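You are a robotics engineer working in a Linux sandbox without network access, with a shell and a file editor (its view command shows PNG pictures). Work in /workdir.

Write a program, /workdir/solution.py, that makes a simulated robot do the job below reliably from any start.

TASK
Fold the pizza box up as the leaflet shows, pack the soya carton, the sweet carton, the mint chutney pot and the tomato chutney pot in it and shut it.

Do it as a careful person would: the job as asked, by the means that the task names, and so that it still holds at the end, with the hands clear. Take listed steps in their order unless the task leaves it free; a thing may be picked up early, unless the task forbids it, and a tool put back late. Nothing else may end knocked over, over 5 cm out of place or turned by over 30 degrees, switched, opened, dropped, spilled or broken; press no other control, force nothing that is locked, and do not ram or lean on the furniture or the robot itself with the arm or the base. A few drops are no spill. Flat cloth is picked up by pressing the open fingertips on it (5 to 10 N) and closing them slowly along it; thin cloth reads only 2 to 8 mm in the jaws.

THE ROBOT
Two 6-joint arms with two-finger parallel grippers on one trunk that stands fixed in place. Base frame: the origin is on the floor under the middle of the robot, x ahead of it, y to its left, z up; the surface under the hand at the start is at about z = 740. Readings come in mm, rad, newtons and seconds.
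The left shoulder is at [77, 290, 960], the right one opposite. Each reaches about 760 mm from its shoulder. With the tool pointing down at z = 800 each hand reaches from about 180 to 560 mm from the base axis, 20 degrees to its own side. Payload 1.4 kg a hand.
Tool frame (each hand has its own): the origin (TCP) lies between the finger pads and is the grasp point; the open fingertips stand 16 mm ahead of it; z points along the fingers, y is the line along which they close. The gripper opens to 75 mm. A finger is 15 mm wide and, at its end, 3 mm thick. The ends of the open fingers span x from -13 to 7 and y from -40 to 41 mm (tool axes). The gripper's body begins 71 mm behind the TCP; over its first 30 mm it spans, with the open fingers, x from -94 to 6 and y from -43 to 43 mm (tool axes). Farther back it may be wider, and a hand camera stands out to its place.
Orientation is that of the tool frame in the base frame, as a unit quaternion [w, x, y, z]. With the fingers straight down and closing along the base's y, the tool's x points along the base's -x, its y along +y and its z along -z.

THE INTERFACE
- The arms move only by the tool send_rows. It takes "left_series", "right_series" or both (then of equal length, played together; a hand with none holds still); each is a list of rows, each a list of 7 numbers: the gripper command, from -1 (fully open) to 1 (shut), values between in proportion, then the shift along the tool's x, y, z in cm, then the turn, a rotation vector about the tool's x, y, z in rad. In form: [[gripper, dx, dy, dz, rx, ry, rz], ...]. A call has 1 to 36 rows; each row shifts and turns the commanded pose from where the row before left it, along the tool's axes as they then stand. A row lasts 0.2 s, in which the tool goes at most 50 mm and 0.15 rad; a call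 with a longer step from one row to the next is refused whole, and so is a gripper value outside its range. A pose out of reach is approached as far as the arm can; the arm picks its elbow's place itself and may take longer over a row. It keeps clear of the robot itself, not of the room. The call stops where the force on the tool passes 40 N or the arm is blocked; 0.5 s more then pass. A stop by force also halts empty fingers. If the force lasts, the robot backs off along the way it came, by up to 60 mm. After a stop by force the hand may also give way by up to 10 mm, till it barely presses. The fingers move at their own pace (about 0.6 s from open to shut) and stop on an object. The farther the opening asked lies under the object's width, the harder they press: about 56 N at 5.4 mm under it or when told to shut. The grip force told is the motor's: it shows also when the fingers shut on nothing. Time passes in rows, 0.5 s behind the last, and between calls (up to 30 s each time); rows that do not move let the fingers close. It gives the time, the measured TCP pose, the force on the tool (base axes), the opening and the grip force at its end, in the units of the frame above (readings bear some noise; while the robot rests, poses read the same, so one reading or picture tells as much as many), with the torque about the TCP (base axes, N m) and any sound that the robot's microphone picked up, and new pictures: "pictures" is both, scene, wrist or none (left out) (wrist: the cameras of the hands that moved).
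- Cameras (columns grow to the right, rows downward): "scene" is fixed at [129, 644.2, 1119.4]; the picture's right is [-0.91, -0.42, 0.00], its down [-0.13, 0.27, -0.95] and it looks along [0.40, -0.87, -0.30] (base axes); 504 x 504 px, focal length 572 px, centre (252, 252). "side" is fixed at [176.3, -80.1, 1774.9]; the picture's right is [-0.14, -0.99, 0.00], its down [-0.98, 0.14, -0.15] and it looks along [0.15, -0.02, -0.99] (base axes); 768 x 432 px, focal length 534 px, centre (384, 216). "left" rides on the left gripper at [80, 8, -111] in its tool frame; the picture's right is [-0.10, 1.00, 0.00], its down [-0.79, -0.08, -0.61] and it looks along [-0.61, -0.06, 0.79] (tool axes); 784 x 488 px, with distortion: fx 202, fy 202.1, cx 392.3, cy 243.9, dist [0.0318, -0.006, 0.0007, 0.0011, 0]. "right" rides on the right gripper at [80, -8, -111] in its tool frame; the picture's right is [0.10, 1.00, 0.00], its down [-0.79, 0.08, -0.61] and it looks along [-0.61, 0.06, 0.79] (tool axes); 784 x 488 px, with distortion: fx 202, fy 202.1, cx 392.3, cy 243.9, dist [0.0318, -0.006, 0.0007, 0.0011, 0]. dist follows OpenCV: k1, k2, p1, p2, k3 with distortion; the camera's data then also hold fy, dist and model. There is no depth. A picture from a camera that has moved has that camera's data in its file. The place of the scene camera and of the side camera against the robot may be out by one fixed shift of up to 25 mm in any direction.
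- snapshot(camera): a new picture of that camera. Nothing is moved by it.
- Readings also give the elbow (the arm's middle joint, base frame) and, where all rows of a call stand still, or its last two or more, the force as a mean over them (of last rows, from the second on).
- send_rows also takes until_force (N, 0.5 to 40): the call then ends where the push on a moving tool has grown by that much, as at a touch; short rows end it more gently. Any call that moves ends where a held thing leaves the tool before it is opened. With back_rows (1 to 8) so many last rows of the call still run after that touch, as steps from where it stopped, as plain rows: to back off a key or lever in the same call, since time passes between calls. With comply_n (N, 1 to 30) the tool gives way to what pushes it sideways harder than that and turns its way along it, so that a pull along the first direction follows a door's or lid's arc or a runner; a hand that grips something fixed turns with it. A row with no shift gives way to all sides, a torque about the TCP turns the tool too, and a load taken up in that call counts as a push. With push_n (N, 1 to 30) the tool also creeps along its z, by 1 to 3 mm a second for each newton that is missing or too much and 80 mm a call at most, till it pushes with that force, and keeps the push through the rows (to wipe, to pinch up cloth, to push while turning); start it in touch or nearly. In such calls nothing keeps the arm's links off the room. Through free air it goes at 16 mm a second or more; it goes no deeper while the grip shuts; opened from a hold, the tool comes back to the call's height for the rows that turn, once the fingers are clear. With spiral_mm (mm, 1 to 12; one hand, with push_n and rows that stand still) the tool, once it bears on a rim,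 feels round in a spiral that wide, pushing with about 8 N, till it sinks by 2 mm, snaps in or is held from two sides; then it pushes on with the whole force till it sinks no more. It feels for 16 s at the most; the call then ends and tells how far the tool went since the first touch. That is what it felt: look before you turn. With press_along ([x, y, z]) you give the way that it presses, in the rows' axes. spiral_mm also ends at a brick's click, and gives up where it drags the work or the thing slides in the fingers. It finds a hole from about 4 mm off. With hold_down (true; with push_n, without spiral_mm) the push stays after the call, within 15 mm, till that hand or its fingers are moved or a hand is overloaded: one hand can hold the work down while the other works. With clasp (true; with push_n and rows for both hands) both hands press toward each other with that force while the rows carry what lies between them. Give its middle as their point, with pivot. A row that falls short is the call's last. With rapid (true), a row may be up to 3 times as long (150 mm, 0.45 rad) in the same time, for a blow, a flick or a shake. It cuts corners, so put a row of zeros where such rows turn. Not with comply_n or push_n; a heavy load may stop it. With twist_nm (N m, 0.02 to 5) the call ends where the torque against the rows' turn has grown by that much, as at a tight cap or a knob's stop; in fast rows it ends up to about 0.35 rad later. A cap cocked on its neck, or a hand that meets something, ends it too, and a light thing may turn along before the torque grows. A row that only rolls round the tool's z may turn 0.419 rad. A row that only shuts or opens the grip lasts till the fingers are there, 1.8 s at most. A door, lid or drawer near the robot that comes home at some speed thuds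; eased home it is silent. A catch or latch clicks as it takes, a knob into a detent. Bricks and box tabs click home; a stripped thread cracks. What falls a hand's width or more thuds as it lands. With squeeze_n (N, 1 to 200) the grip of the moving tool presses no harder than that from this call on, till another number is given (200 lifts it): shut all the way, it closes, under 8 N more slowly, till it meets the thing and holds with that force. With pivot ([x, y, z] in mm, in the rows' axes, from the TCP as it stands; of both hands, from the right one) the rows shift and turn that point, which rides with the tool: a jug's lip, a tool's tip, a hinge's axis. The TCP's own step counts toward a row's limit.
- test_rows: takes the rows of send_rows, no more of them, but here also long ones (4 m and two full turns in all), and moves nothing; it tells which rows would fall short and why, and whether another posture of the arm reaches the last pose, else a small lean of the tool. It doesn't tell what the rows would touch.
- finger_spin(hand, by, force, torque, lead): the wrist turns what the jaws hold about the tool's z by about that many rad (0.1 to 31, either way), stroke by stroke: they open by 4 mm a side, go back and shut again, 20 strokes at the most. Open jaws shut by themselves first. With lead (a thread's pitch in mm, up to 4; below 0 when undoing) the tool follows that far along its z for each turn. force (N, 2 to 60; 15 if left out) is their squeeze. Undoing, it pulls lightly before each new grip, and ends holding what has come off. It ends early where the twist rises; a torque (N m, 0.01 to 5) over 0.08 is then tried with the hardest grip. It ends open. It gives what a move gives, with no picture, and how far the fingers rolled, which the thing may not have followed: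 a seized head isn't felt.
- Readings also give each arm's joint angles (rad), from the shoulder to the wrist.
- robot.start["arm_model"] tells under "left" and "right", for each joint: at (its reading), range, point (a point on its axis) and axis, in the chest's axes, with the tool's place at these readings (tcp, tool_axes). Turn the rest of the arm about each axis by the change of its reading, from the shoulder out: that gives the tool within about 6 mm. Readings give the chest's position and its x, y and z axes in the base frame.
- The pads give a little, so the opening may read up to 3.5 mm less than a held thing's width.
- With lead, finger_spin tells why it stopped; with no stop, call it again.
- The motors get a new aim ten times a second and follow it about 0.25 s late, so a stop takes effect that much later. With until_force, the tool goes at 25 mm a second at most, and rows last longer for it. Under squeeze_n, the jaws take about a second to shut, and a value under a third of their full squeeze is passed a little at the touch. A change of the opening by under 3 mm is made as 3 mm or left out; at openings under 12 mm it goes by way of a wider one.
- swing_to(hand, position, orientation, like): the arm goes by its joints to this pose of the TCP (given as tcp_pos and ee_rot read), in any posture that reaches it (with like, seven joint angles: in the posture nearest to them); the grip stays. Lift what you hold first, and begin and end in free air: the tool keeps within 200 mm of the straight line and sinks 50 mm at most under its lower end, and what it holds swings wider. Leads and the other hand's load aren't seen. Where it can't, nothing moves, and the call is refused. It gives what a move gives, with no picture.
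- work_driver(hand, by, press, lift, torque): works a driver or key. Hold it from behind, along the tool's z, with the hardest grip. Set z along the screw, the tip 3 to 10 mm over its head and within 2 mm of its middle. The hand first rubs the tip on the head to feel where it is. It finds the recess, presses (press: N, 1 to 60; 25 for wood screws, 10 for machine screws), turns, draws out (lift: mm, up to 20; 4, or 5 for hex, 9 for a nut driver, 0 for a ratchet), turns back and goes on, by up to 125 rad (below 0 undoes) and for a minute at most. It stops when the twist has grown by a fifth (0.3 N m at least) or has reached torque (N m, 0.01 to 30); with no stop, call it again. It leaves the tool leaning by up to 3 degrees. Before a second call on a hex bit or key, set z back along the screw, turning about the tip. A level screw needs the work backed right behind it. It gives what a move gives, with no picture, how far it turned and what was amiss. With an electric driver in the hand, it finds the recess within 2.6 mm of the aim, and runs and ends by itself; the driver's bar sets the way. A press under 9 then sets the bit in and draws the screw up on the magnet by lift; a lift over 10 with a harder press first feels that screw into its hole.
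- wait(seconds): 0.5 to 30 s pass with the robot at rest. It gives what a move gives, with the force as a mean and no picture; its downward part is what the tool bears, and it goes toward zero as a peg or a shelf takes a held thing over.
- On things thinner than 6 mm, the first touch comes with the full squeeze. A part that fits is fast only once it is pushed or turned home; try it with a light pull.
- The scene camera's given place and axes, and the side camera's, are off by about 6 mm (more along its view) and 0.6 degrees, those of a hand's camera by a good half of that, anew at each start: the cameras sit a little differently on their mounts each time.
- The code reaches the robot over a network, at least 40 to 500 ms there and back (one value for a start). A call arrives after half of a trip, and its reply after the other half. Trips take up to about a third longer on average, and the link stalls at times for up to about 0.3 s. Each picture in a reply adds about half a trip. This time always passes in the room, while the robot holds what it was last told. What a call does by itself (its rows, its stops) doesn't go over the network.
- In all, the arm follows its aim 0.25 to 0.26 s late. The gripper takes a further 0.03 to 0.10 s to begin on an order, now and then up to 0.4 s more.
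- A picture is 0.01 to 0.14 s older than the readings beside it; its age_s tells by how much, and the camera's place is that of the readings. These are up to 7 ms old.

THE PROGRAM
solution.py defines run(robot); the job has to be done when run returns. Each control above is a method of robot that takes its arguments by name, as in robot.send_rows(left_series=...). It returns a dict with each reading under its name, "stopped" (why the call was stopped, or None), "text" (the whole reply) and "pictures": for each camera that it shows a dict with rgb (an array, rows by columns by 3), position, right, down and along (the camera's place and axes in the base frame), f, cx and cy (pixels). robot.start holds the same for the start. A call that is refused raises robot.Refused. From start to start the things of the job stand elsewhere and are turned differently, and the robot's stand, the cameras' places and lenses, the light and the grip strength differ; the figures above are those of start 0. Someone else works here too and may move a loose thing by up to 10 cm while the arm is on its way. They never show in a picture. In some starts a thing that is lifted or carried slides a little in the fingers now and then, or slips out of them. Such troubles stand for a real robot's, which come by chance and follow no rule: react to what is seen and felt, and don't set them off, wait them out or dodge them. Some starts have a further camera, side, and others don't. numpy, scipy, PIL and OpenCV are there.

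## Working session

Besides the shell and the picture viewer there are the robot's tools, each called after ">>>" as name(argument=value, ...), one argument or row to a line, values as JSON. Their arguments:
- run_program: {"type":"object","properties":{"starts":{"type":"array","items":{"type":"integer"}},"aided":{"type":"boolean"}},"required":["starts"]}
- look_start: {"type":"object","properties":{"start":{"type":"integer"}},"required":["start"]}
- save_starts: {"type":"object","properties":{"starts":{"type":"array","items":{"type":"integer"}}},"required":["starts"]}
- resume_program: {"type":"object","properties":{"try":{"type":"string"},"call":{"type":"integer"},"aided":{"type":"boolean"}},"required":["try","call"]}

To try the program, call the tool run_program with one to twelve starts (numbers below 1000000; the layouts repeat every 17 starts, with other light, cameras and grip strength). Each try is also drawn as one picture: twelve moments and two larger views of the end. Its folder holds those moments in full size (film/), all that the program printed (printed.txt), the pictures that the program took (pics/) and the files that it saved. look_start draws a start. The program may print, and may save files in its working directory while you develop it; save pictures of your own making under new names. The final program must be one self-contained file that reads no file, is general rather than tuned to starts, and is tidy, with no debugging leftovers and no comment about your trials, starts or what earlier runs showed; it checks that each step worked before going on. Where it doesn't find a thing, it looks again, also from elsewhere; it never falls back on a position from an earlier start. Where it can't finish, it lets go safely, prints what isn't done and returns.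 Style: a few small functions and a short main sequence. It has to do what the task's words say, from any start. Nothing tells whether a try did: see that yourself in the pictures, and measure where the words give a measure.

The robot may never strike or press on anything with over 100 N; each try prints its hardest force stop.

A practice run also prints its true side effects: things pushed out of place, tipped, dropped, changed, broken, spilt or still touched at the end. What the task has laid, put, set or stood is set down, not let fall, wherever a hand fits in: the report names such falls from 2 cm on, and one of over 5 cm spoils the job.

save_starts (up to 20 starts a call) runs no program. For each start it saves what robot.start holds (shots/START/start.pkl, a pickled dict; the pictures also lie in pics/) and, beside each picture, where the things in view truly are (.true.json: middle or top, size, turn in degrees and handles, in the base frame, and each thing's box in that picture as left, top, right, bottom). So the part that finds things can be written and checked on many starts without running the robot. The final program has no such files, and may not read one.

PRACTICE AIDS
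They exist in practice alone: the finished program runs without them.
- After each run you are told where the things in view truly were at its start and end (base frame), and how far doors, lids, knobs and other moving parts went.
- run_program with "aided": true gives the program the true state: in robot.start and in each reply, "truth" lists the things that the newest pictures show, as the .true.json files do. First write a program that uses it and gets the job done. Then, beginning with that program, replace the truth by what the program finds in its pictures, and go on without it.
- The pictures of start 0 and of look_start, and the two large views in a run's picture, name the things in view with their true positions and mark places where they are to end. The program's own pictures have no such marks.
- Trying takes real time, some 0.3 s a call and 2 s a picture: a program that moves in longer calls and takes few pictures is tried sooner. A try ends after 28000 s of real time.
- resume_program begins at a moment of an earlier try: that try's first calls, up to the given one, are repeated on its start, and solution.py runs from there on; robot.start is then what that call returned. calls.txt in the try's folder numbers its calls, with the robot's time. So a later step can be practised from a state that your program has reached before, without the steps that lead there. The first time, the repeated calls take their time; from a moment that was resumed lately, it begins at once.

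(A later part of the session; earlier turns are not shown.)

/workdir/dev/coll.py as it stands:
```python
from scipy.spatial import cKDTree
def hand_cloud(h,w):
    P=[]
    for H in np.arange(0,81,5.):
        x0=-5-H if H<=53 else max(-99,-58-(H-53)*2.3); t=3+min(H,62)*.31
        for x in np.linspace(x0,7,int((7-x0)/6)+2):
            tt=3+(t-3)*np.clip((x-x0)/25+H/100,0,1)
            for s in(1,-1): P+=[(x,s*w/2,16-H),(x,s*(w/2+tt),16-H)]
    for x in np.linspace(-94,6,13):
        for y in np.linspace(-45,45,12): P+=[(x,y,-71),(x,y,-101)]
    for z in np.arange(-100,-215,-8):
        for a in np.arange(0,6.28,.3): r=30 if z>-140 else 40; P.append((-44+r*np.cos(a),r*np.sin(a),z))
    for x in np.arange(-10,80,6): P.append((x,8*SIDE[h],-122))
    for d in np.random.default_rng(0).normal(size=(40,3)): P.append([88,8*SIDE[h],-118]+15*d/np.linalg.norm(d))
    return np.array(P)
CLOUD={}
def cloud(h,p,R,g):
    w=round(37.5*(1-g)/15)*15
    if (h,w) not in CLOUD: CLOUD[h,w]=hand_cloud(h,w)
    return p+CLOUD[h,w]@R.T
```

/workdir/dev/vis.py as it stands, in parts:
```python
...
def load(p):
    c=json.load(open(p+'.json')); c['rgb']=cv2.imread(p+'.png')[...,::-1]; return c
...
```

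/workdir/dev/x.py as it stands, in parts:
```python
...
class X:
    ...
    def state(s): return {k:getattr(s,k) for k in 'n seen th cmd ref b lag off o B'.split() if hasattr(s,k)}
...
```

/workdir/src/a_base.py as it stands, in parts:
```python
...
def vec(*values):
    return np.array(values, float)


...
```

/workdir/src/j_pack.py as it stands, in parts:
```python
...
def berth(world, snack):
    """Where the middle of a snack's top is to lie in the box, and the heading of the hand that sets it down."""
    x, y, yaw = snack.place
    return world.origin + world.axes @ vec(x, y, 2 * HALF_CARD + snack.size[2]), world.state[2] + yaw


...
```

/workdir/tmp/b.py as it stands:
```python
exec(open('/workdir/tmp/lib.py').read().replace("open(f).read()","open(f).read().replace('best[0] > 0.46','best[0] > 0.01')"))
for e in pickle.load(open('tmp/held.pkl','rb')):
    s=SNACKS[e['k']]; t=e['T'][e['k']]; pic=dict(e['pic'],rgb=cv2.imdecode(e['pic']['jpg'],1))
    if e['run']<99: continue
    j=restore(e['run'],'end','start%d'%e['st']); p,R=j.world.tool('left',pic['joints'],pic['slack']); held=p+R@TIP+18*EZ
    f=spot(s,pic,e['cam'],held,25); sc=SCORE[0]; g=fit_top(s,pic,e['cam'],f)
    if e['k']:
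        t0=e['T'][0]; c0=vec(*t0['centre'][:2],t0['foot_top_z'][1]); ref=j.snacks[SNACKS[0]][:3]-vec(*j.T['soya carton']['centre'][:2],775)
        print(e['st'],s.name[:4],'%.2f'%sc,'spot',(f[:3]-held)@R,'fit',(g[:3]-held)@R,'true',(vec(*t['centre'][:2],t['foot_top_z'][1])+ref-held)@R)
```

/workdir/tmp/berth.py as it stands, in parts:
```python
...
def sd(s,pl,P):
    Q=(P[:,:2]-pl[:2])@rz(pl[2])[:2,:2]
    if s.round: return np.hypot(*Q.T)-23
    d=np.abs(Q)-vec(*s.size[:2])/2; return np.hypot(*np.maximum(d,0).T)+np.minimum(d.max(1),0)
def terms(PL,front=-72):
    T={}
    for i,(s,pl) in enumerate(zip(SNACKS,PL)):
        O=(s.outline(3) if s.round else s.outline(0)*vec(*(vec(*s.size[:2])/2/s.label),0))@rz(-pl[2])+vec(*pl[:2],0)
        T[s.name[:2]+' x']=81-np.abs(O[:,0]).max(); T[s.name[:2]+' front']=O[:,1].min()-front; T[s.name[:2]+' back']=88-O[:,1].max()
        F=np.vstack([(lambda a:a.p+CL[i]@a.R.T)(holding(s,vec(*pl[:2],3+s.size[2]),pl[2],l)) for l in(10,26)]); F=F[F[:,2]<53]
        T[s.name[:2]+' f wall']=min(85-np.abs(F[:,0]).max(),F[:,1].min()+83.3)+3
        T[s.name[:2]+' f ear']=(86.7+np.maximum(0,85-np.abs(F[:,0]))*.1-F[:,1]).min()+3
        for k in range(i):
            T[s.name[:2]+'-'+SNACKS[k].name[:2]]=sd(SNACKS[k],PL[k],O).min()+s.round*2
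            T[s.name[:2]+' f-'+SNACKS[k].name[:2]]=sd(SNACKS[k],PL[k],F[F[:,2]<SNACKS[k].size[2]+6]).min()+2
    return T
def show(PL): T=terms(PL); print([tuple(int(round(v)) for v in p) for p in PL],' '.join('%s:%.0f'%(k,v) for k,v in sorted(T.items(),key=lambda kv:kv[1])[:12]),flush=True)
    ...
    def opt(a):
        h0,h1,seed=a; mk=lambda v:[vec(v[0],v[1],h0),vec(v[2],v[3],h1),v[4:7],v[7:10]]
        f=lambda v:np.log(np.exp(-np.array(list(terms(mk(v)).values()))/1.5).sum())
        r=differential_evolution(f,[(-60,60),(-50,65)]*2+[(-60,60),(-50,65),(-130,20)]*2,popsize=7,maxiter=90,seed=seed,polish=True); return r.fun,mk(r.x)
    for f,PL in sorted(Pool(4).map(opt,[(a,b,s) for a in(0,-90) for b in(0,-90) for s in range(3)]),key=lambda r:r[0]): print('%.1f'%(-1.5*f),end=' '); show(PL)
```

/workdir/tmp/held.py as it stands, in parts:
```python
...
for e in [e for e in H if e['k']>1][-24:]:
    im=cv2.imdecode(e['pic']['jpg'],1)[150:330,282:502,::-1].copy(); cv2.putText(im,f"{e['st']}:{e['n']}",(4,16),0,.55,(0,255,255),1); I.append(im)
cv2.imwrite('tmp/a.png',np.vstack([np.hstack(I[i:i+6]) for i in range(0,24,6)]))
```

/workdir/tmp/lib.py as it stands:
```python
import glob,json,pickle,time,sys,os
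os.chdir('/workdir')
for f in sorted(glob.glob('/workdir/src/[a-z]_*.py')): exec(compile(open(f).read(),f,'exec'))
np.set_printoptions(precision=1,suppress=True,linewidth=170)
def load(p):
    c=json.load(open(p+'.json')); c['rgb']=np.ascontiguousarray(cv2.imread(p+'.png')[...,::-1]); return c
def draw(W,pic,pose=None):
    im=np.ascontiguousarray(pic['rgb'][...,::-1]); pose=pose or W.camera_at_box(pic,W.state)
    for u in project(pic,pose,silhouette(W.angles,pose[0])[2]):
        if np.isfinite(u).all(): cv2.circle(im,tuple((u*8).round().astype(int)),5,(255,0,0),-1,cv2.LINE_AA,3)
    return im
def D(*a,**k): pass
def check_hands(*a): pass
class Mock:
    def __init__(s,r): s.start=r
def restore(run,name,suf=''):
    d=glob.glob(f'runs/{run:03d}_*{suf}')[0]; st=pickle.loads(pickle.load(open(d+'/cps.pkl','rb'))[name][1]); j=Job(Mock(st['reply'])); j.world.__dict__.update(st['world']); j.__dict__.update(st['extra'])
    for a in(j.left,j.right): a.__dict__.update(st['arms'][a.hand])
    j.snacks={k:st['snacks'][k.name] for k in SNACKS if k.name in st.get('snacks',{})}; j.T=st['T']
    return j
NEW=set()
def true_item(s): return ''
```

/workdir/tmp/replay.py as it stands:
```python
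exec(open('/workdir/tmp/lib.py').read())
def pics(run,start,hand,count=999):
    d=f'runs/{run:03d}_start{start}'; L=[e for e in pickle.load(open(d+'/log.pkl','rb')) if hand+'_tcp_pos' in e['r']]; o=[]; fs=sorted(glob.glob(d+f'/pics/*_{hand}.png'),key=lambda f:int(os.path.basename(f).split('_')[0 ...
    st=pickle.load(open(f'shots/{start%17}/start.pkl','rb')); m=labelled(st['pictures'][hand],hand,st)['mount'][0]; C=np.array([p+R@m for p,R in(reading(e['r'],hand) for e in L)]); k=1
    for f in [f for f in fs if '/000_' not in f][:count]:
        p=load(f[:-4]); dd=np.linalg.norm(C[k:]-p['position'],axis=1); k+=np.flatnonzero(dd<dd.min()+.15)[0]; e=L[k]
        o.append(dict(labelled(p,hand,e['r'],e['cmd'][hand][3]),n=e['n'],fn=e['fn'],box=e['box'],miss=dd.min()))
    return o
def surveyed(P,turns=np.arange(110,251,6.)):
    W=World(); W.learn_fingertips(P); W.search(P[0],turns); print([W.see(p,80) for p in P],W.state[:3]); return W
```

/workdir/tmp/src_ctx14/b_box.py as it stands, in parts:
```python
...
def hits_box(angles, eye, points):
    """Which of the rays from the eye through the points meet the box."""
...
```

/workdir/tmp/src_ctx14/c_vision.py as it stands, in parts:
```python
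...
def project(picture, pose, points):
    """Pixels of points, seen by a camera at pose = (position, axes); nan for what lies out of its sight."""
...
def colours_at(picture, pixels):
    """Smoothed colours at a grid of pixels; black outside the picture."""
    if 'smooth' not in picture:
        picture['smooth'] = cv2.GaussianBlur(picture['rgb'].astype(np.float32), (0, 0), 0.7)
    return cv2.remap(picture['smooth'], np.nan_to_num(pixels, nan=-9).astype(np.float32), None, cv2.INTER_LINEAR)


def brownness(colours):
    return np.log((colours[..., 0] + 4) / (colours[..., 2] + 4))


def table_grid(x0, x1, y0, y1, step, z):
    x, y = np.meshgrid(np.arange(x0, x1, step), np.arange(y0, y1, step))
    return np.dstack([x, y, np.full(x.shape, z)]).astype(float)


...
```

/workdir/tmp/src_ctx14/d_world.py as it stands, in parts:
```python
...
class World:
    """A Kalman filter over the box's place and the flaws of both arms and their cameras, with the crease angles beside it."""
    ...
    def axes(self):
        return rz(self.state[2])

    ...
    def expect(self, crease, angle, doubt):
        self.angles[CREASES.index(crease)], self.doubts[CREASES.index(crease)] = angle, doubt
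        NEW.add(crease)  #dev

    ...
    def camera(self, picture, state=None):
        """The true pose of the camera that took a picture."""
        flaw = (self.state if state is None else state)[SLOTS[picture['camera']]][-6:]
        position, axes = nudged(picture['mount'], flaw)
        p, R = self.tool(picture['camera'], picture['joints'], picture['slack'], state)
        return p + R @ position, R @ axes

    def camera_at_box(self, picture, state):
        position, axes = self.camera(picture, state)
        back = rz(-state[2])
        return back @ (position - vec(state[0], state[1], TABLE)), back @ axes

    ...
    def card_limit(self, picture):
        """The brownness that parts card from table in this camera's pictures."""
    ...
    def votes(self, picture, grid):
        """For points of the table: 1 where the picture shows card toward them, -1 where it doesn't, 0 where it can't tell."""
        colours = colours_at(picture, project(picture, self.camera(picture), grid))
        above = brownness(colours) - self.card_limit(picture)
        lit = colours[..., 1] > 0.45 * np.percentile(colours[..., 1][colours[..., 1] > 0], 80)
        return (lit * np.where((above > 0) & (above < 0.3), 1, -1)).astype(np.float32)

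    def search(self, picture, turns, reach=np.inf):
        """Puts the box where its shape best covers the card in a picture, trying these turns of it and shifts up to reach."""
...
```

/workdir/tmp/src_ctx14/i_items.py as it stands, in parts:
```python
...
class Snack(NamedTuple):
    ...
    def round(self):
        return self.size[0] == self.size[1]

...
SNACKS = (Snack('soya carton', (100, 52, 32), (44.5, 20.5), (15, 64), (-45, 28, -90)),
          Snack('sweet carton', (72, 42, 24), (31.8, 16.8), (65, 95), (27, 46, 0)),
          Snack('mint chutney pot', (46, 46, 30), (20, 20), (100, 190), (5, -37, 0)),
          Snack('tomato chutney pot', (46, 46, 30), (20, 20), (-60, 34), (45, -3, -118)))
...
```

```bash
cd /workdir && for d in runs/09[5-9]_* runs/111_*; do n=$(grep -c ' grasp ' $d/printed.txt); [ $n -gt 4 ] && echo $d $n; done; S=start21 W=130 ./sm 99 7 8 | cut -c1-2600;  S=start24 W=130 ./sm 99 7 8 | cut -c1-1500; python3 - <<'E'
import pickle,glob
for d in sorted(glob.glob('/workdir/runs/111_*')+glob.glob('/workdir/runs/099_*')+glob.glob('/workdir/runs/096_*')):
    try: T=pickle.loads(pickle.load(open(d+'/cps.pkl','rb'))['s7'][1])['T']; print('%.0f/%.0f'%(T['right back ear']['now'],T['left back ear']['now']),end=' ')
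    except Exception as e: pass
E
```

```text
runs/096_start32 7
runs/099_start24 12
runs/111_start36 38
runs/111_start38 40
runs/111_start46 6

099_start21
499 ==7 t1103|500 L|500 measure soya None 0.07 T(332,220,780,2 t0)|501 measure soya [313 225 777 3] 0.94 T(332,220,780,2 t0)|504 grasp 51 13|506 measure soya [405 -125 839 93] 0.88 T(396,-132,838,92 t0) back=24|506 over slid [-0 0 -1] 51|507 L|508 measure soya [405 -125 838 93] 0.87 T(399,-133,838,93 t1)|508 over slid [-0 1 -1] 51|521 down [0 -0 0]|524 L|524 measure soya [393 -131 771 93] 0.95 T(404,-135,775,92 t0)|524 measure sweet None 0.00 T(329,299,772,2 t0)|525 measure sweet [307 304 768 3] 0.95 T(329,299,772,2 t0)|532 grasp 41 13|534 measure sweet [334 -150 835 3] 0.85 T(325,-157,837,2 t1)|534 over slid [-0 -0 -1] 41|535 L|536 measure sweet [334 -154 832 4] 0.81 T(333,-161,834,3 t1)|536 over slid [-1 -0 -1] 41|545 down [-1 -0 -0]|548 L|548 measure soya [393 -131 771 93] 0.95 T(404,-135,775,92 t0)|548 measure sweet [324 -155 763 3] 0.95 T(336,-157,767,2 t0)|548 measure mint None 0.00 T(339,67,778,2 t0)|549 measure mint [321 71 774 1] 0.68 T(339,67,778,2 t0)|556 grasp 44 9|558 measure mint [351 -64 836 -4] 0.65 T(364,-71,836,96 t0)|558 over slid [-0 -0 1] 44|570 down [-1 0 2]|573 L|573 measure soya [393 -132 771 93] 0.95 T(405,-136,775,92 t0)|573 measure sweet [323 -156 763 3] 0.95 T(336,-157,767,2 t0)|573 measure mint [344 -64 780 0] 0.91 T(363,-73,782,92 t11)|573 measure tomat None 0.01 T(336,142,778,2 t0)|574 measure tomat [315 145 774 3] 0.85 T(336,142,778,2 t0)|581 grasp 44 8|583 measure tomat None 0.09 T(322,-106,837,158 t1)|583 over slid [0 0 0] 44|593 down [-0 -0 1]|596 L @368,-108,183|596 measure soya [393 -131 771 93] 0.95 T(403,-136,775,92 t0)|596 measure sweet [323 -155 763 4] 0.95 T(334,-157,767,3 t0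)|596 measure mint [344 -63 780 -0] 0.89 T(361,-72,782,92 t11)|596 measure tomat [307 -104 770 3] 0.83 T(320,-108,773,158 t0)|596 ==8 t1293|

099_start24
488 ==7 t942|489 L|489 measure soya None 0.14 T(484,93,780,95 t0)|490 measure soya [492 75 775 93] 0.89 T(484,93,780,95 t0)|497 grasp 51 10|499 measure soya [408 -127 834 95] 0.62 T(407,-111,836,97 t0) back=24|499 over slid [-0 2 -5] 51|514 down [-0 0 -1]|517 L|517 measure soya [409 -128 771 95] 0.95 T(405,-112,775,97 t0)|517 measure sweet None 0.01 T(563,100,772,95 t0)|518 measure sweet [565 81 773 93] 0.86 T(563,100,772,95 t0)|529 grasp 41 7| ## stopped 531 row 10 (left hand): the held thing left the tool; the commanded pose is now the|With the sweet carton: stopped in row 10 (left hand): the held thing left the tool; the commanded pose is now the measured one.|534 L|534 measure soya [409 -127 771 95] 0.95 T(405,-112,775,97 t0)|534 measure sweet None 0.00 T(466,7,775,130 t8)|535 measure sweet [452 -33 758 141] 0.76 T(466,7,775,130 t8)|536 measure sweet [474 -7 764 124] 0.74 T(466,7,775,130 t8)|537 measure sweet [473 -13 760 128] 0.64 T(466,7,775,130 t8)|548 grasp 41 12 s-=92 @345,-104,192|550 measure sweet None 0.33 T(334,-142,830,6 t9) back=22|550 over slid [0 0 0] 41|551 L|552 measure sweet None 0.35 T(328,-153,841,11 t9)|552 over slid [0 0 0] 41|569 down [2 -0 0]|572 L|572 measure soya [410 -130 771 99] 0.95 T(407,-115,775,102 t0)|573 measure soya [407 -130 772 100] 0.93 T(407,-115,775,102 t0)|584 grasp 54 10 @343,-104,192|586 measure soya [389 -121 826 100] 0.69 T(389,-112,828,102 t2) s-=89 box(327,-100,47,192,4)|586 over slid [-1 8 -5] 54|601 down [0 -1 1] @330,-118,19
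89/89 87/87 85/89 84/92 86/88 80/88 86/89 82/89 84/87 85/95 85/93 83/89 82/86 84/82 89/88 84/90 85/91 83/87 80/89 85/91 84/92 83/90 86/86 84/89 
```

```bash
cd /workdir && python3 - <<'E'
s=open('tmp/berth.py').read()
s=s.replace("sd(SNACKS[k],PL[k],O).min()+s.round*2","sd(SNACKS[k],PL[k],pl[None])[0]-23 if s.round else sd(SNACKS[k],PL[k],O).min()")
s=s.replace("front=-72","front=-77").replace("88-O[:,1].max()","min(ear(O).min(),96-O[:,1].max())").replace("(86.7+np.maximum(0,85-np.abs(F[:,0]))*.1-F[:,1]).min()+3","ear(F).min()+3")
s=s.replace("def terms","def ear(P): return np.hypot(np.maximum(0,27-np.abs(P[:,0])),np.maximum(0,e:=86.7-(P[:,0]<0)*np.clip(85+P[:,0],0,58)*.06-P[:,1]))+np.minimum(e,0)*(np.abs(P[:,0])>27)\ndef terms")
s=s.replace("range(3)]","range(8)]").replace("Pool(4)","Pool(2)").replace("key=lambda r:r[0]):","key=lambda r:r[0])[:14]:").replace("[(-60,60),(-50,65),(-130,20)]","[(-60,60),(-55,70),(-130,20)]")
open('tmp/berth.py','w').write(s)
E
time python3 tmp/berth.py
```

```text
[(-45, 28, -90), (27, 46, 0), (5, -37, 0), (45, -3, -118)] so f wall:-2 sw f ear:0 to f wall:0 to f-sw:4 to-sw:5 mi-so:5 mi f wall:5 so back:5 to-mi:6 mi f-so:9 so x:10 sw-so:10
[(-42, 24, -90), (34, 46, 0), (8, -37, 0), (45, -7, -118)] sw f ear:0 to f wall:0 so f wall:1 to-mi:2 mi-so:3 mi f wall:5 to f-mi:7 to f-sw:8 mi f-so:8 to-sw:9 so back:9 sw x:11
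5.0 [(-35, -16, -90), (36, 6, 0), (13, 59, -103), (37, -46, -95)] so f wall:8 to front:8 to-sw:8 mi-sw:8 mi back:9 mi f ear:9 sw x:9 sw-so:9 to f-so:9 to f wall:9 mi-so:10 mi f-sw:10
4.5 [(-35, -10, -90), (36, 5, 0), (33, 56, -104), (34, -47, -86)] to front:7 mi back:7 to-sw:7 so f wall:8 mi-sw:8 to f-so:8 to f wall:9 sw x:9 sw-so:9 mi f-sw:10 mi f-so:10 mi f ear:11
3.9 [(35, 31, -90), (-36, 33, -90), (-34, -39, -77), (34, -48, -92)] so back:6 to-so:6 to front:6 so f wall:8 sw f wall:8 sw f-so:8 to f wall:11 mi f wall:11 to f-mi:12 to f-so:13 mi-sw:14 sw back:14
3.9 [(34, -21, -90), (-36, -22, 0), (34, 58, -103), (-34, 45, -74)] so front:6 mi back:6 mi-so:6 mi f-so:8 so f wall:9 sw-so:9 sw x:9 mi f ear:9 to f-mi:12 mi f wall:12 to f wall:12 to f-so:13
3.9 [(34, -21, -90), (-36, -22, 0), (34, 58, -103), (-34, 45, -74)] so front:6 mi back:6 mi-so:6 mi f-so:8 so f wall:9 sw-so:9 sw x:9 mi f ear:9 to f-mi:12 mi f wall:12 to f wall:12 to f-so:13
3.8 [(35, -21, -90), (-36, 17, 0), (-37, -40, -85), (33, 58, -103)] so front:6 to back:6 to-so:6 so f wall:8 to f-so:8 sw x:9 sw-so:9 mi f wall:9 mi f-so:9 to f ear:9 mi-sw:13 to f wall:13
3.6 [(35, -21, -90), (-36, 35, -90), (34, 58, -103), (-38, -37, -67)] so front:6 mi back:6 mi-so:6 so f wall:7 to f wall:8 to f-so:8 mi f-so:8 sw f wall:8 sw f-so:9 mi f ear:9 sw back:12 mi f wall:12
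3.5 [(-26, -30, 0), (30, 42, -90), (53, -33, 0), (-36, 35, -85)] mi x:5 so x:5 mi-so:5 sw back:9 mi f wall:9 mi f-sw:9 sw-so:10 to f wall:10 to f-sw:10 so f wall:11 mi f-so:13 sw f ear:14
3.5 [(-26, -32, 0), (-33, 39, -90), (35, 41, -95), (53, -33, 0)] so x:5 to-so:5 to x:5 sw back:9 so f wall:9 sw-so:9 to f wall:9 sw f wall:11 mi f wall:12 mi f-sw:12 to f-so:13 sw f ear:16
3.5 [(-26, -32, 0), (-25, 38, -90), (35, 37, -22), (53, -32, 0)] so x:5 to-so:5 to x:5 so f wall:8 sw-so:9 sw back:9 to f wall:9 mi f-so:11 mi f ear:11 mi f wall:13 to f-so:13 sw f ear:16
3.4 [(26, -31, 0), (31, 41, -90), (-52, -36, 0), (-37, 33, -19)] so x:5 mi-so:5 mi x:6 mi f wall:7 sw-so:10 so f wall:10 sw back:10 to f-so:11 to f ear:11 to f wall:12 to f-mi:13 mi f-so:13
3.3 [(-25, 36, 0), (-33, -33, -90), (53, 28, 0), (35, -38, -95)] mi-so:5 mi x:5 so x:6 so f ear:7 sw-so:8 sw front:8 mi f wall:9 to f wall:11 to f-sw:12 sw f wall:12 mi f-so:13 to front:16
3.2 [(26, 37, 0), (-30, -35, 0), (-52, 31, 0), (43, -36, 5)] so x:5 mi-so:5 mi x:6 mi f wall:7 so f ear:8 sw f wall:8 sw f-so:8 to f-so:9 to f wall:9 mi f-sw:11 mi f ear:11 mi f-so:13
3.1 [(-25, 37, 0), (-38, -34, 0), (52, 5, 0), (39, -47, -95)] mi-so:5 mi x:6 so x:6 so f ear:7 to f-sw:7 to front:7 sw x:7 to f wall:8 to-mi:8 sw f-so:8 sw f wall:9 mi f wall:10
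real	2m31.170s
user	4m59.363s
sys	0m0.064s
```

```bash
cd /workdir && sed -i 's/sc=SCORE\[0\]; g=fit_top(s,pic,e\[.cam.\],f)/sc=SCORE[0]\n    if f is None: print(e["st"],s.name[:4],"none"); continue\n    g=fit_top(s,pic,e["cam"],f)/; s/if e\[.k.\]:/if e["k"]>1:/' tmp/b.py && python3 tmp/b.py | sort -k2,2 -k1,1n; cat > tmp/c.py <<'E'
exec(open('/workdir/tmp/berth.py').read().split("if __name__")[0])
show(vec((-35,-10,-90),(36,7,0),(37,-45,-95),(19,59,-103)))
show(vec((-35,-12,-90),(36,8,0),(37,-44,-95),(16,60,-100)))
show(vec((-35,-12,-90),(36,8,0),(37,-44,-90),(16,60,-90)))
E
python3 tmp/c.py
```

```text
17 mint 0.71 spot [ 0.9  0.6 -0.3] fit [-0.3 -0.2  0.3] true [ 3.6 -6.1  0.5]
21 mint 0.65 spot [ 1.  -0.9 -0.3] fit [ 0.  -0.6 -1.2] true [-1.6 -4.2  3.3]
22 mint 0.85 spot [ 2.6 -0.8 -0.1] fit [ 0.6 -0.6  3.6] true [ 2.5 -3.6  2. ]
34 mint 0.59 spot [ 2.3  0.7 -0.8] fit [ 1.6  0.1 -1.2] true [ 2.8 -6.8  2.9]
35 mint 0.67 spot [ 3.8  0.6 -1.2] fit [ 3.2  0.  -0.3] true [ 3.  -6.5  3.7]
37 mint 0.60 spot [ 1.  -0.9 -0.3] fit [ 1.8 -0.2 -3.3] true [ 1.4 -6.3  1.6]
39 mint 0.87 spot [-2.   0.4  0.1] fit [-1.7 -0.3  0.5] true [-2.6 -5.8  0.9]
40 mint 0.58 spot [ 0.9  0.6 -0.3] fit [ 0.7  0.4 -1.5] true [ 3.8 -5.   1.6]
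41 mint 0.63 spot [-1.8 -1.2  0.6] fit [-0.2  0.  -2.7] true [ 2.1 -6.5  1.5]
44 mint 0.55 spot [-0.5  0.5  0.2] fit [ 1.1  0.6 -3.4] true [ 2.9 -7.3  0.6]
45 mint 0.68 spot [ 3.8  0.6 -1.2] fit [1.6 0.1 1.2] true [ 3.2 -4.8  3.8]
46 mint 0.42 spot [-9.  -1.1  2.9] fit [-3.3  0.8 -6.9] true [ 11.4 -39.1  -4.8]
46 mint 0.45 spot [-0.5  0.5  0.2] fit [ 1.7  1.4 -3.5] true [ 13.4 -39.9  -1.8]
47 mint 0.86 spot [-0.5  0.5  0. ] fit [-1.3 -0.2  1.6] true [ 0.6 -4.9  1.7]
24 soya none
17 toma 0.25 spot [ 2.5  1.  -0.8] fit [-2.8 -0.6  7.7] true [-3.4  2.3  4.7]
21 toma 0.09 spot [25.6 -3.4 -8.5] fit [23.7 -3.  -5.6] true [0.6 2.8 4.1]
22 toma 0.05 spot [25.6 -3.2 -8.5] fit [21.3 -3.5  7.2] true [2.5 2.4 2.3]
34 toma 0.61 spot [-1.3 -0.5  0.4] fit [-1.8 -1.   0.9] true [-2.6  3.9  1.7]
35 toma 0.15 spot [ 0.6  0.2 -0.2] fit [-15.8  -5.5  23. ] true [-2.8  4.8  4.9]
37 toma 0.35 spot [-2.6  0.1  0.8] fit [-6.3 -1.9  6. ] true [-4.6  3.4  3.8]
39 toma 0.69 spot [ 3.8  0.4 -1.2] fit [ 2.2 -0.3  1.4] true [2.5 5.3 3. ]
40 toma 0.81 spot [ 1.9 -0.3 -0.6] fit [ 1.  -0.4  0.5] true [0.1 3.9 3. ]
41 toma 0.13 spot [11.5  0.3 -3.8] fit [ 5.1 -1.   7.6] true [4.5 3.8 7.9]
44 toma 0.51 spot [ 2.5  1.1 -0.8] fit [-3.  -1.2  5.7] true [-5.2  4.8  5.1]
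45 toma 0.59 spot [ 0.  -1.1 -0. ] fit [-0.9 -0.4  1.6] true [-0.   3.   3.4]
46 toma 0.34 spot [ 5.8  0.6 -1.9] fit [ 1.  -0.7  4.5] true [-35.4   6.   19.2]
47 toma 0.76 spot [ 0.6  0.2 -0.2] fit [-0.1 -0.4  0.6] true [-1.   2.   1.1]
[(-35, -10, -90), (36, 7, 0), (37, -45, -95), (19, 59, -103)] to back:6 so f wall:8 mi-sw:8 to-sw:8 to f ear:8 mi f-so:9 sw x:9 sw-so:9 mi front:9 mi f wall:9 to f-sw:10 to f-so:10
[(-35, -12, -90), (36, 8, 0), (37, -44, -95), (16, 60, -100)] to f ear:6 to back:6 so f wall:8 mi-sw:8 to-sw:8 mi f-so:9 sw x:9 sw-so:9 mi f wall:9 mi front:10 to-so:10 to f-so:12
[(-35, -12, -90), (36, 8, 0), (37, -44, -90), (16, 60, -90)] to f ear:0 to back:6 to f-so:7 mi f wall:7 so f wall:8 mi-sw:8 to-sw:8 sw x:9 sw-so:9 mi front:10 mi f-so:10 to-so:10
```

```bash
cd /workdir && cat > tmp/mkloc.py <<'E'
exec(open('/workdir/tmp/replay.py').read())
import re
S=[]
for st in(34,35,36,37,38,39,40,41,44,45,46,47):
    j=restore(111,'s7','start%d'%st); n7=pickle.load(open(f'runs/111_start{st}/cps.pkl','rb'))['s7'][0]
    looks={int(m[1]):vec(*map(float,m[2].split())) for m in re.finditer(r'(?m)^(\d+) look \S+ \[(.*?)\]',open(f'runs/111_start{st}/printed.txt').read())}
    P=[p for p in pics(111,st,'left') if p['n'] in looks and p['n']>n7][:5 if st not in(36,38,46) else {36:4,38:1,46:9}[st]]
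    for p in P:
        W=deepcopy(j.world); W.state[:3]=looks[p['n']]
        if st==46 and p['n']>720: W.state[:3]=(390,-70,185); W.expect('back',45,15); W.expect('lid',30,16)
        S.append(dict(st=st,n=p['n'],W=vars(W),pic={**{k:v for k,v in p.items() if k!='rgb'},'jpg':cv2.imencode('.webp',p['rgb'],[cv2.IMWRITE_WEBP_QUALITY,101])[1]}))
pickle.dump(S,open('tmp/loc.pkl','wb')); print(len(S))
E
python3 tmp/mkloc.py; cat > tmp/a.py <<'E'
exec(open('/workdir/tmp/lib.py').read())
S=pickle.load(open('tmp/loc.pkl','rb')); I=[]
for e in [e for i,e in enumerate(S) if i+1==len(S) or S[i+1]['st']!=e['st'] or (e['st'],e['n'])==(46,733)][:12]:
    W=World(); vars(W).update(e['W']); p=dict(e['pic'],rgb=cv2.imdecode(e['pic']['jpg'],1)); patch=table_grid(-260,200,-260,520,2,0)
    v=W.votes(p,W.origin+patch@W.axes.T); h=hits_box(W.angles,W.camera_at_box(p,W.state)[0],patch.reshape(-1,3)).reshape(v.shape).astype(np.uint8)
    im=np.repeat(((v+1)*120).astype(np.uint8)[...,None],3,2); im[cv2.dilate(h,np.ones((3,3)))!=h]=(0,0,255); cv2.putText(im,f"{e['st']}:{e['n']}",(4,16),0,.55,(0,255,255),1); I.append(im)
print(I[0].shape); cv2.imwrite('tmp/a.png',np.vstack([np.hstack(I[i:i+6]) for i in range(0,12,6)]))
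E
python3 tmp/a.py; cat src/c_vision.py
```

```text
58
(390, 230, 3)
# ---------------------------------------------------------------- pictures

CARD_OVER_TABLE = 0.26      # how much the card's log(red / blue) lies above the table's
UNSURE = 10.0               # a panel whose angle is in this much doubt is not used to place the box


def project(picture, pose, points):
    """Pixels of points, seen by a camera at pose = (position, axes); nan for what lies out of its sight."""
    x, y, z = np.moveaxis((points - pose[0]) @ pose[1], -1, 0)
    z = np.where(z > 0.39 * np.hypot(x, y), z, np.nan)
    x, y = x / z, y / z
    k1, k2, p1, p2, k3 = picture.get('dist', np.zeros(5))
    r2 = x * x + y * y
    k = 1 + r2 * (k1 + r2 * (k2 + r2 * k3))
    x, y = x * k + 2 * p1 * x * y + p2 * (r2 + 2 * x * x), y * k + p1 * (r2 + 2 * y * y) + 2 * p2 * x * y
    return np.stack([picture['f'] * x + picture['cx'], picture.get('fy', picture['f']) * y + picture['cy']], -1) - 0.5


def colours_at(picture, pixels):
    """Smoothed colours at a grid of pixels; black outside the picture."""
    if 'smooth' not in picture:
        picture['smooth'] = cv2.GaussianBlur(picture['rgb'].astype(np.float32), (0, 0), 0.7)
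    return cv2.remap(picture['smooth'], np.nan_to_num(pixels, nan=-9).astype(np.float32), None, cv2.INTER_LINEAR)


def brownness(colours):
    return np.log((colours[..., 0] + 4) / (colours[..., 2] + 4))


def table_grid(x0, x1, y0, y1, step, z):
    x, y = np.meshgrid(np.arange(x0, x1, step), np.arange(y0, y1, step))
    return np.dstack([x, y, np.full(x.shape, z)]).astype(float)


def find_edges(picture, pixels, normals, reach, limit):
    """For each pixel, how far along its normal the card ends and the table begins; nan where no such edge is near."""
    steps = np.arange(-reach - 4, reach + 4.1, 0.5)
    colours = colours_at(picture, pixels[:, None] + steps[None, :, None] * normals[:, None])
    brown, green = brownness(colours), colours[..., 1]
    inside, outside = np.s_[:, 3:-13], np.s_[:, 13:-3]
    fits = (brown[inside] > limit) & (brown[outside] < limit) & (brown[outside] > limit - 0.3) & (green.min(1, keepdims=True) > 1) \
        & (green[outside] > 0.75 * green[inside]) & (green[inside] > 0.3 * green[outside])
    drop = np.where(fits, brown[inside] - brown[outside], 0)
    best = (np.minimum(drop, 0.3) * (1 - 0.3 * np.abs(steps[8:-8]) / reach)).argmax(1)
    rows, near = np.arange(len(best))[:, None], best[:, None] + np.arange(3, 14)
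    window = colours[rows, near]
    slope = np.einsum('nkc,nc->nk', window[:, 2:] - window[:, :-2], window[:, -1] - window[:, 0]).clip(1e-3) ** 2
    return np.where(drop[rows[:, 0], best] > 0.14, np.sum(slope * steps[near[:, 1:-1]], 1) / slope.sum(1), np.nan)


def blurred_outline(picture, pose, angles):
    """For each sample of the box's outline at these crease angles: 0 where a picture has a sharp edge, up to 1 where it has none."""
    _, _, points, outward = silhouette(angles, pose[0])
    across = colours_at(picture, project(picture, pose, points[:, None] + np.arange(-3, 2.1)[:, None] * outward[:, None]))
    return np.clip(1 - np.ptp(np.log(across + 10), 1).max(1) / 0.15, 0, 1)


def nudged(pose, change):
    return pose[0] + change[:3], spin(change[3:6]) @ pose[1]


def match_box(picture, pose, spread, angles, doubts, limit):
    """Fits the camera's pose (box frame, with covariance spread) and the crease angles to the box's outline.

    Returns the changes to both, their covariance and how many points of the outline were found.
    """
    size = 6 + len(angles)
    root = np.zeros((size, size))
    root[:6, :6], root[6:, 6:] = np.linalg.cholesky(spread), np.diag(doubts)
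    state, sure = np.zeros(size), {'floor': True}
    for name, doubt in zip(CREASES, doubts):
        sure[name] = doubt < UNSURE and sure[PANELS[name].parent]
    for reach in (20, 12, 7, 4, 3):
        change = root @ state
        now = nudged(pose, change)
        index, face, points, outward = silhouette(angles + change[6:], now[0])
        pixels = project(picture, now, points)
        along = project(picture, now, points + np.cross(outward, points - now[0]) / 300) - pixels
        normals = along[:, ::-1] * (1, -1) / np.linalg.norm(along, axis=1, keepdims=True)
        normals *= np.sign(np.sum(normals * (project(picture, now, points + outward) - pixels), 1))[:, None]
        edges = find_edges(picture, pixels, normals, reach, limit)
        found = np.isfinite(edges) & np.array(list(sure.values()))[EDGE_PANEL[index]]
        targets = (pixels + edges[:, None] * normals)[found]

        def misses(trial):
            change = root @ trial
            seen = project(picture, nudged(pose, change), edge_places(angles + change[6:], index[found], face[found]))
            return np.nan_to_num(np.sum((seen - targets) * normals[found], 1))

        def costs(trial):
            scale, miss = max(0.6, reach / 6), misses(trial)
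            return np.concatenate([np.sign(miss) * np.sqrt(np.log1p((miss / scale) ** 2)), trial])

        fit = least_squares(costs, state, max_nfev=15)
        state = fit.x
    return root @ state, root @ np.linalg.inv(fit.jac.T @ fit.jac) @ root.T, int(np.sum(np.abs(misses(state)) < 1.2))


def fingertip_pixel(grey, guess):
    """The apex of the dark finger near a pixel: the middle of its topmost row that is four pixels wide."""
    zoom, (left, top) = 4, np.round(guess - 16).astype(int)
    patch = cv2.resize(grey[top:top + 40, left:left + 32], None, fx=zoom, fy=zoom, interpolation=cv2.INTER_LINEAR)
    dark = patch < (np.percentile(patch, 3) + np.percentile(patch, 70)) / 2
    row = max(np.flatnonzero(dark.sum(1) < 4 * zoom), default=0)
    return vec(left, top) + (vec(np.flatnonzero(dark[row]).mean() if dark[row].any() else np.nan, row) + 0.5) / zoom - 0.5
```

View /workdir/tmp/a.png

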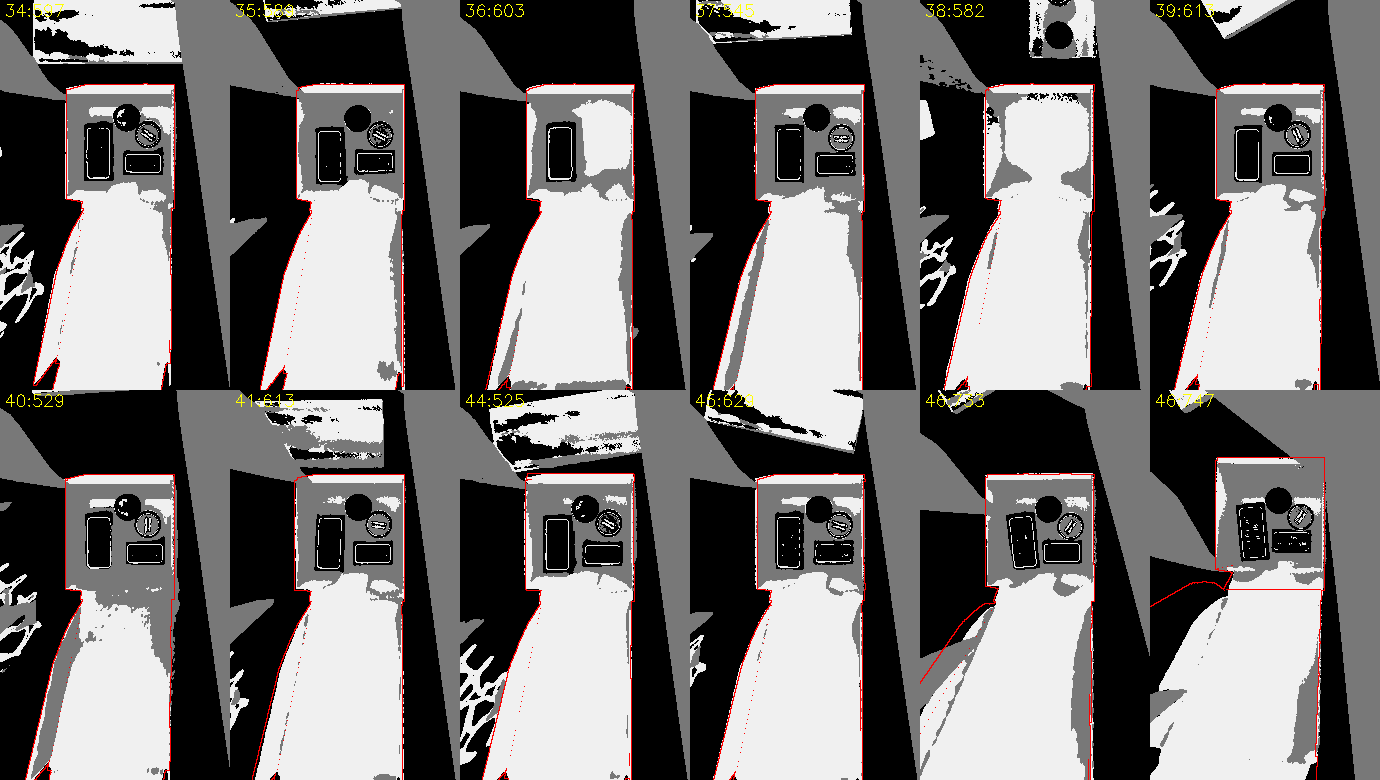

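```bash
cd /workdir && cat > tmp/loc.py <<'E'
exec(open('/workdir/tmp/lib.py').read())
from multiprocessing import Pool
S=pickle.load(open('tmp/loc.pkl','rb'))
def v1(self,picture,grid):
    colours = colours_at(picture, project(picture, self.camera(picture), grid))
    above = brownness(colours) - self.card_limit(picture)
    lit = colours[..., 1] > 0.45 * np.percentile(colours[..., 1][colours[..., 1] > 0], 80)
    return np.where(lit,np.where((above > 0) & (above < 0.3), 1, -1),(above>0)&(colours[...,1]>0)).astype(np.float32)
def v2(self,picture,grid):
    colours = colours_at(picture, project(picture, self.camera(picture), grid))
    above = brownness(colours) - self.card_limit(picture)
    lit = colours[..., 1] > 0.45 * np.percentile(colours[..., 1][colours[..., 1] > 0], 80)
    return np.where((above>0)&(colours[...,1]>0),1,-1.*lit).astype(np.float32)
V={'0':World.votes,'1':v1,'2':v2}
def one(a):
    i,v=a; e=S[i]; World.votes=V[v]; p=dict(e['pic'],rgb=cv2.imdecode(e['pic']['jpg'],1)); o=[]; rng=np.random.default_rng(i)
    for k in range(3):
        W=World(); vars(W).update(deepcopy(e['W'])); t=W.state[:3].copy(); W.state[:3]+=rng.uniform(-1,1,3)*(60,60,10)
        if (e['st'],e['n'])>(46,720) and e['st']==46: W.expect('back',32,12); W.expect('lid',12,10)
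        W.search(p,np.arange(-24,25,4.),150); o.append(W.state[:3]-t)
    return o
for v in sys.argv[1:]:
    R=np.array(Pool(2).map(one,[(i,v) for i in range(len(S))])); d=np.linalg.norm(R[...,:2],axis=2)
    print(v,'bad',(d>25).sum(),'of',d.size,'pct',np.percentile(d,[50,90,100]),[(S[i]['st'],S[i]['n'],R[i,d[i].argmax()].round().tolist()) for i in np.argsort(-d.max(1))[:5]])
E
time python3 tmp/loc.py 0 1 2
```

```text
0 bad 42 of 174 pct [  6.9 167.9 199.7] [(46, 747, [26.0, -198.0, 7.0]), (44, 508, [15.0, -194.0, 2.0]), (39, 613, [10.0, -193.0, 1.0]), (47, 574, [11.0, -188.0, 2.0]), (37, 520, [20.0, -186.0, -3.0])]
1 bad 0 of 174 pct [ 5.5 12.7 21. ] [(36, 588, [21.0, 2.0, 1.0]), (38, 582, [18.0, 6.0, 0.0]), (44, 525, [-4.0, -18.0, -1.0]), (45, 529, [17.0, 5.0, 1.0]), (45, 560, [16.0, 5.0, 0.0])]
2 bad 10 of 174 pct [  5.8  14.9 155. ] [(41, 582, [22.0, 154.0, -7.0]), (41, 613, [21.0, 154.0, -8.0]), (44, 488, [7.0, 154.0, -8.0]), (44, 456, [15.0, 150.0, -10.0]), (44, 508, [-13.0, 150.0, -5.0])]
real	0m19.825s
user	0m34.545s
sys	0m1.118s
```

```bash
cd /workdir && cp -r src tmp/src_ctx15 && cat tmp/ed.py && python3 - <<'E'
exec(open('/workdir/tmp/ed.py').read())
E
grep -n -A12 '^def folded' src/b_box.py; grep -n 'class Stuck' -B1 -A12 src/a_base.py
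```

```text
import os; os.chdir('/workdir')
def sub(p,*pairs):
    s=open(p).read()
    for a,b in zip(pairs[::2],pairs[1::2]):
        assert a in s,(p,a); s=s.replace(a,b)
    open(p,'w').write(s)
def between(p,a,b,new):
    s=open(p).read(); i=s.index(a); k=s.index(b,i) if b else len(s); open(p,'w').write(s[:i]+new+s[k:])
77:def folded(panel, point, angles):
78-    """Where a point of the flat blank comes to lie with the named creases at these angles."""
79-    R, t = (part[list(PANELS).index(panel)] for part in panel_frames([angles.get(name, 0) for name in CREASES]))
80-    return R @ point + t
81-
82-
83-def hits_box(angles, eye, points):
84-    """Which of the rays from the eye through the points meet the box."""
85-    hit = np.zeros(len(points), bool)
86-    for number, (R, t) in enumerate(zip(*panel_frames(angles)), 1):
87-        start, rays = (eye - t) @ R, (points - eye) @ R
88-        far = -start[2] / (rays[:, 2] + 1e-9)
89-        x, y = np.clip(start[:2] + far[:, None] * rays[:, :2] + 400.5, 0, 799).astype(int).T
17-
18:class Stuck(Exception):
19-    """A step could not be done."""
20-
21-
22-class Stopped(Stuck):
23-    """The robot ended a move early."""
24-
25-
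26-class Hopeless(Stuck):
27-    """Trying the step again would not help."""
28-
29-
30-def vec(*values):
```

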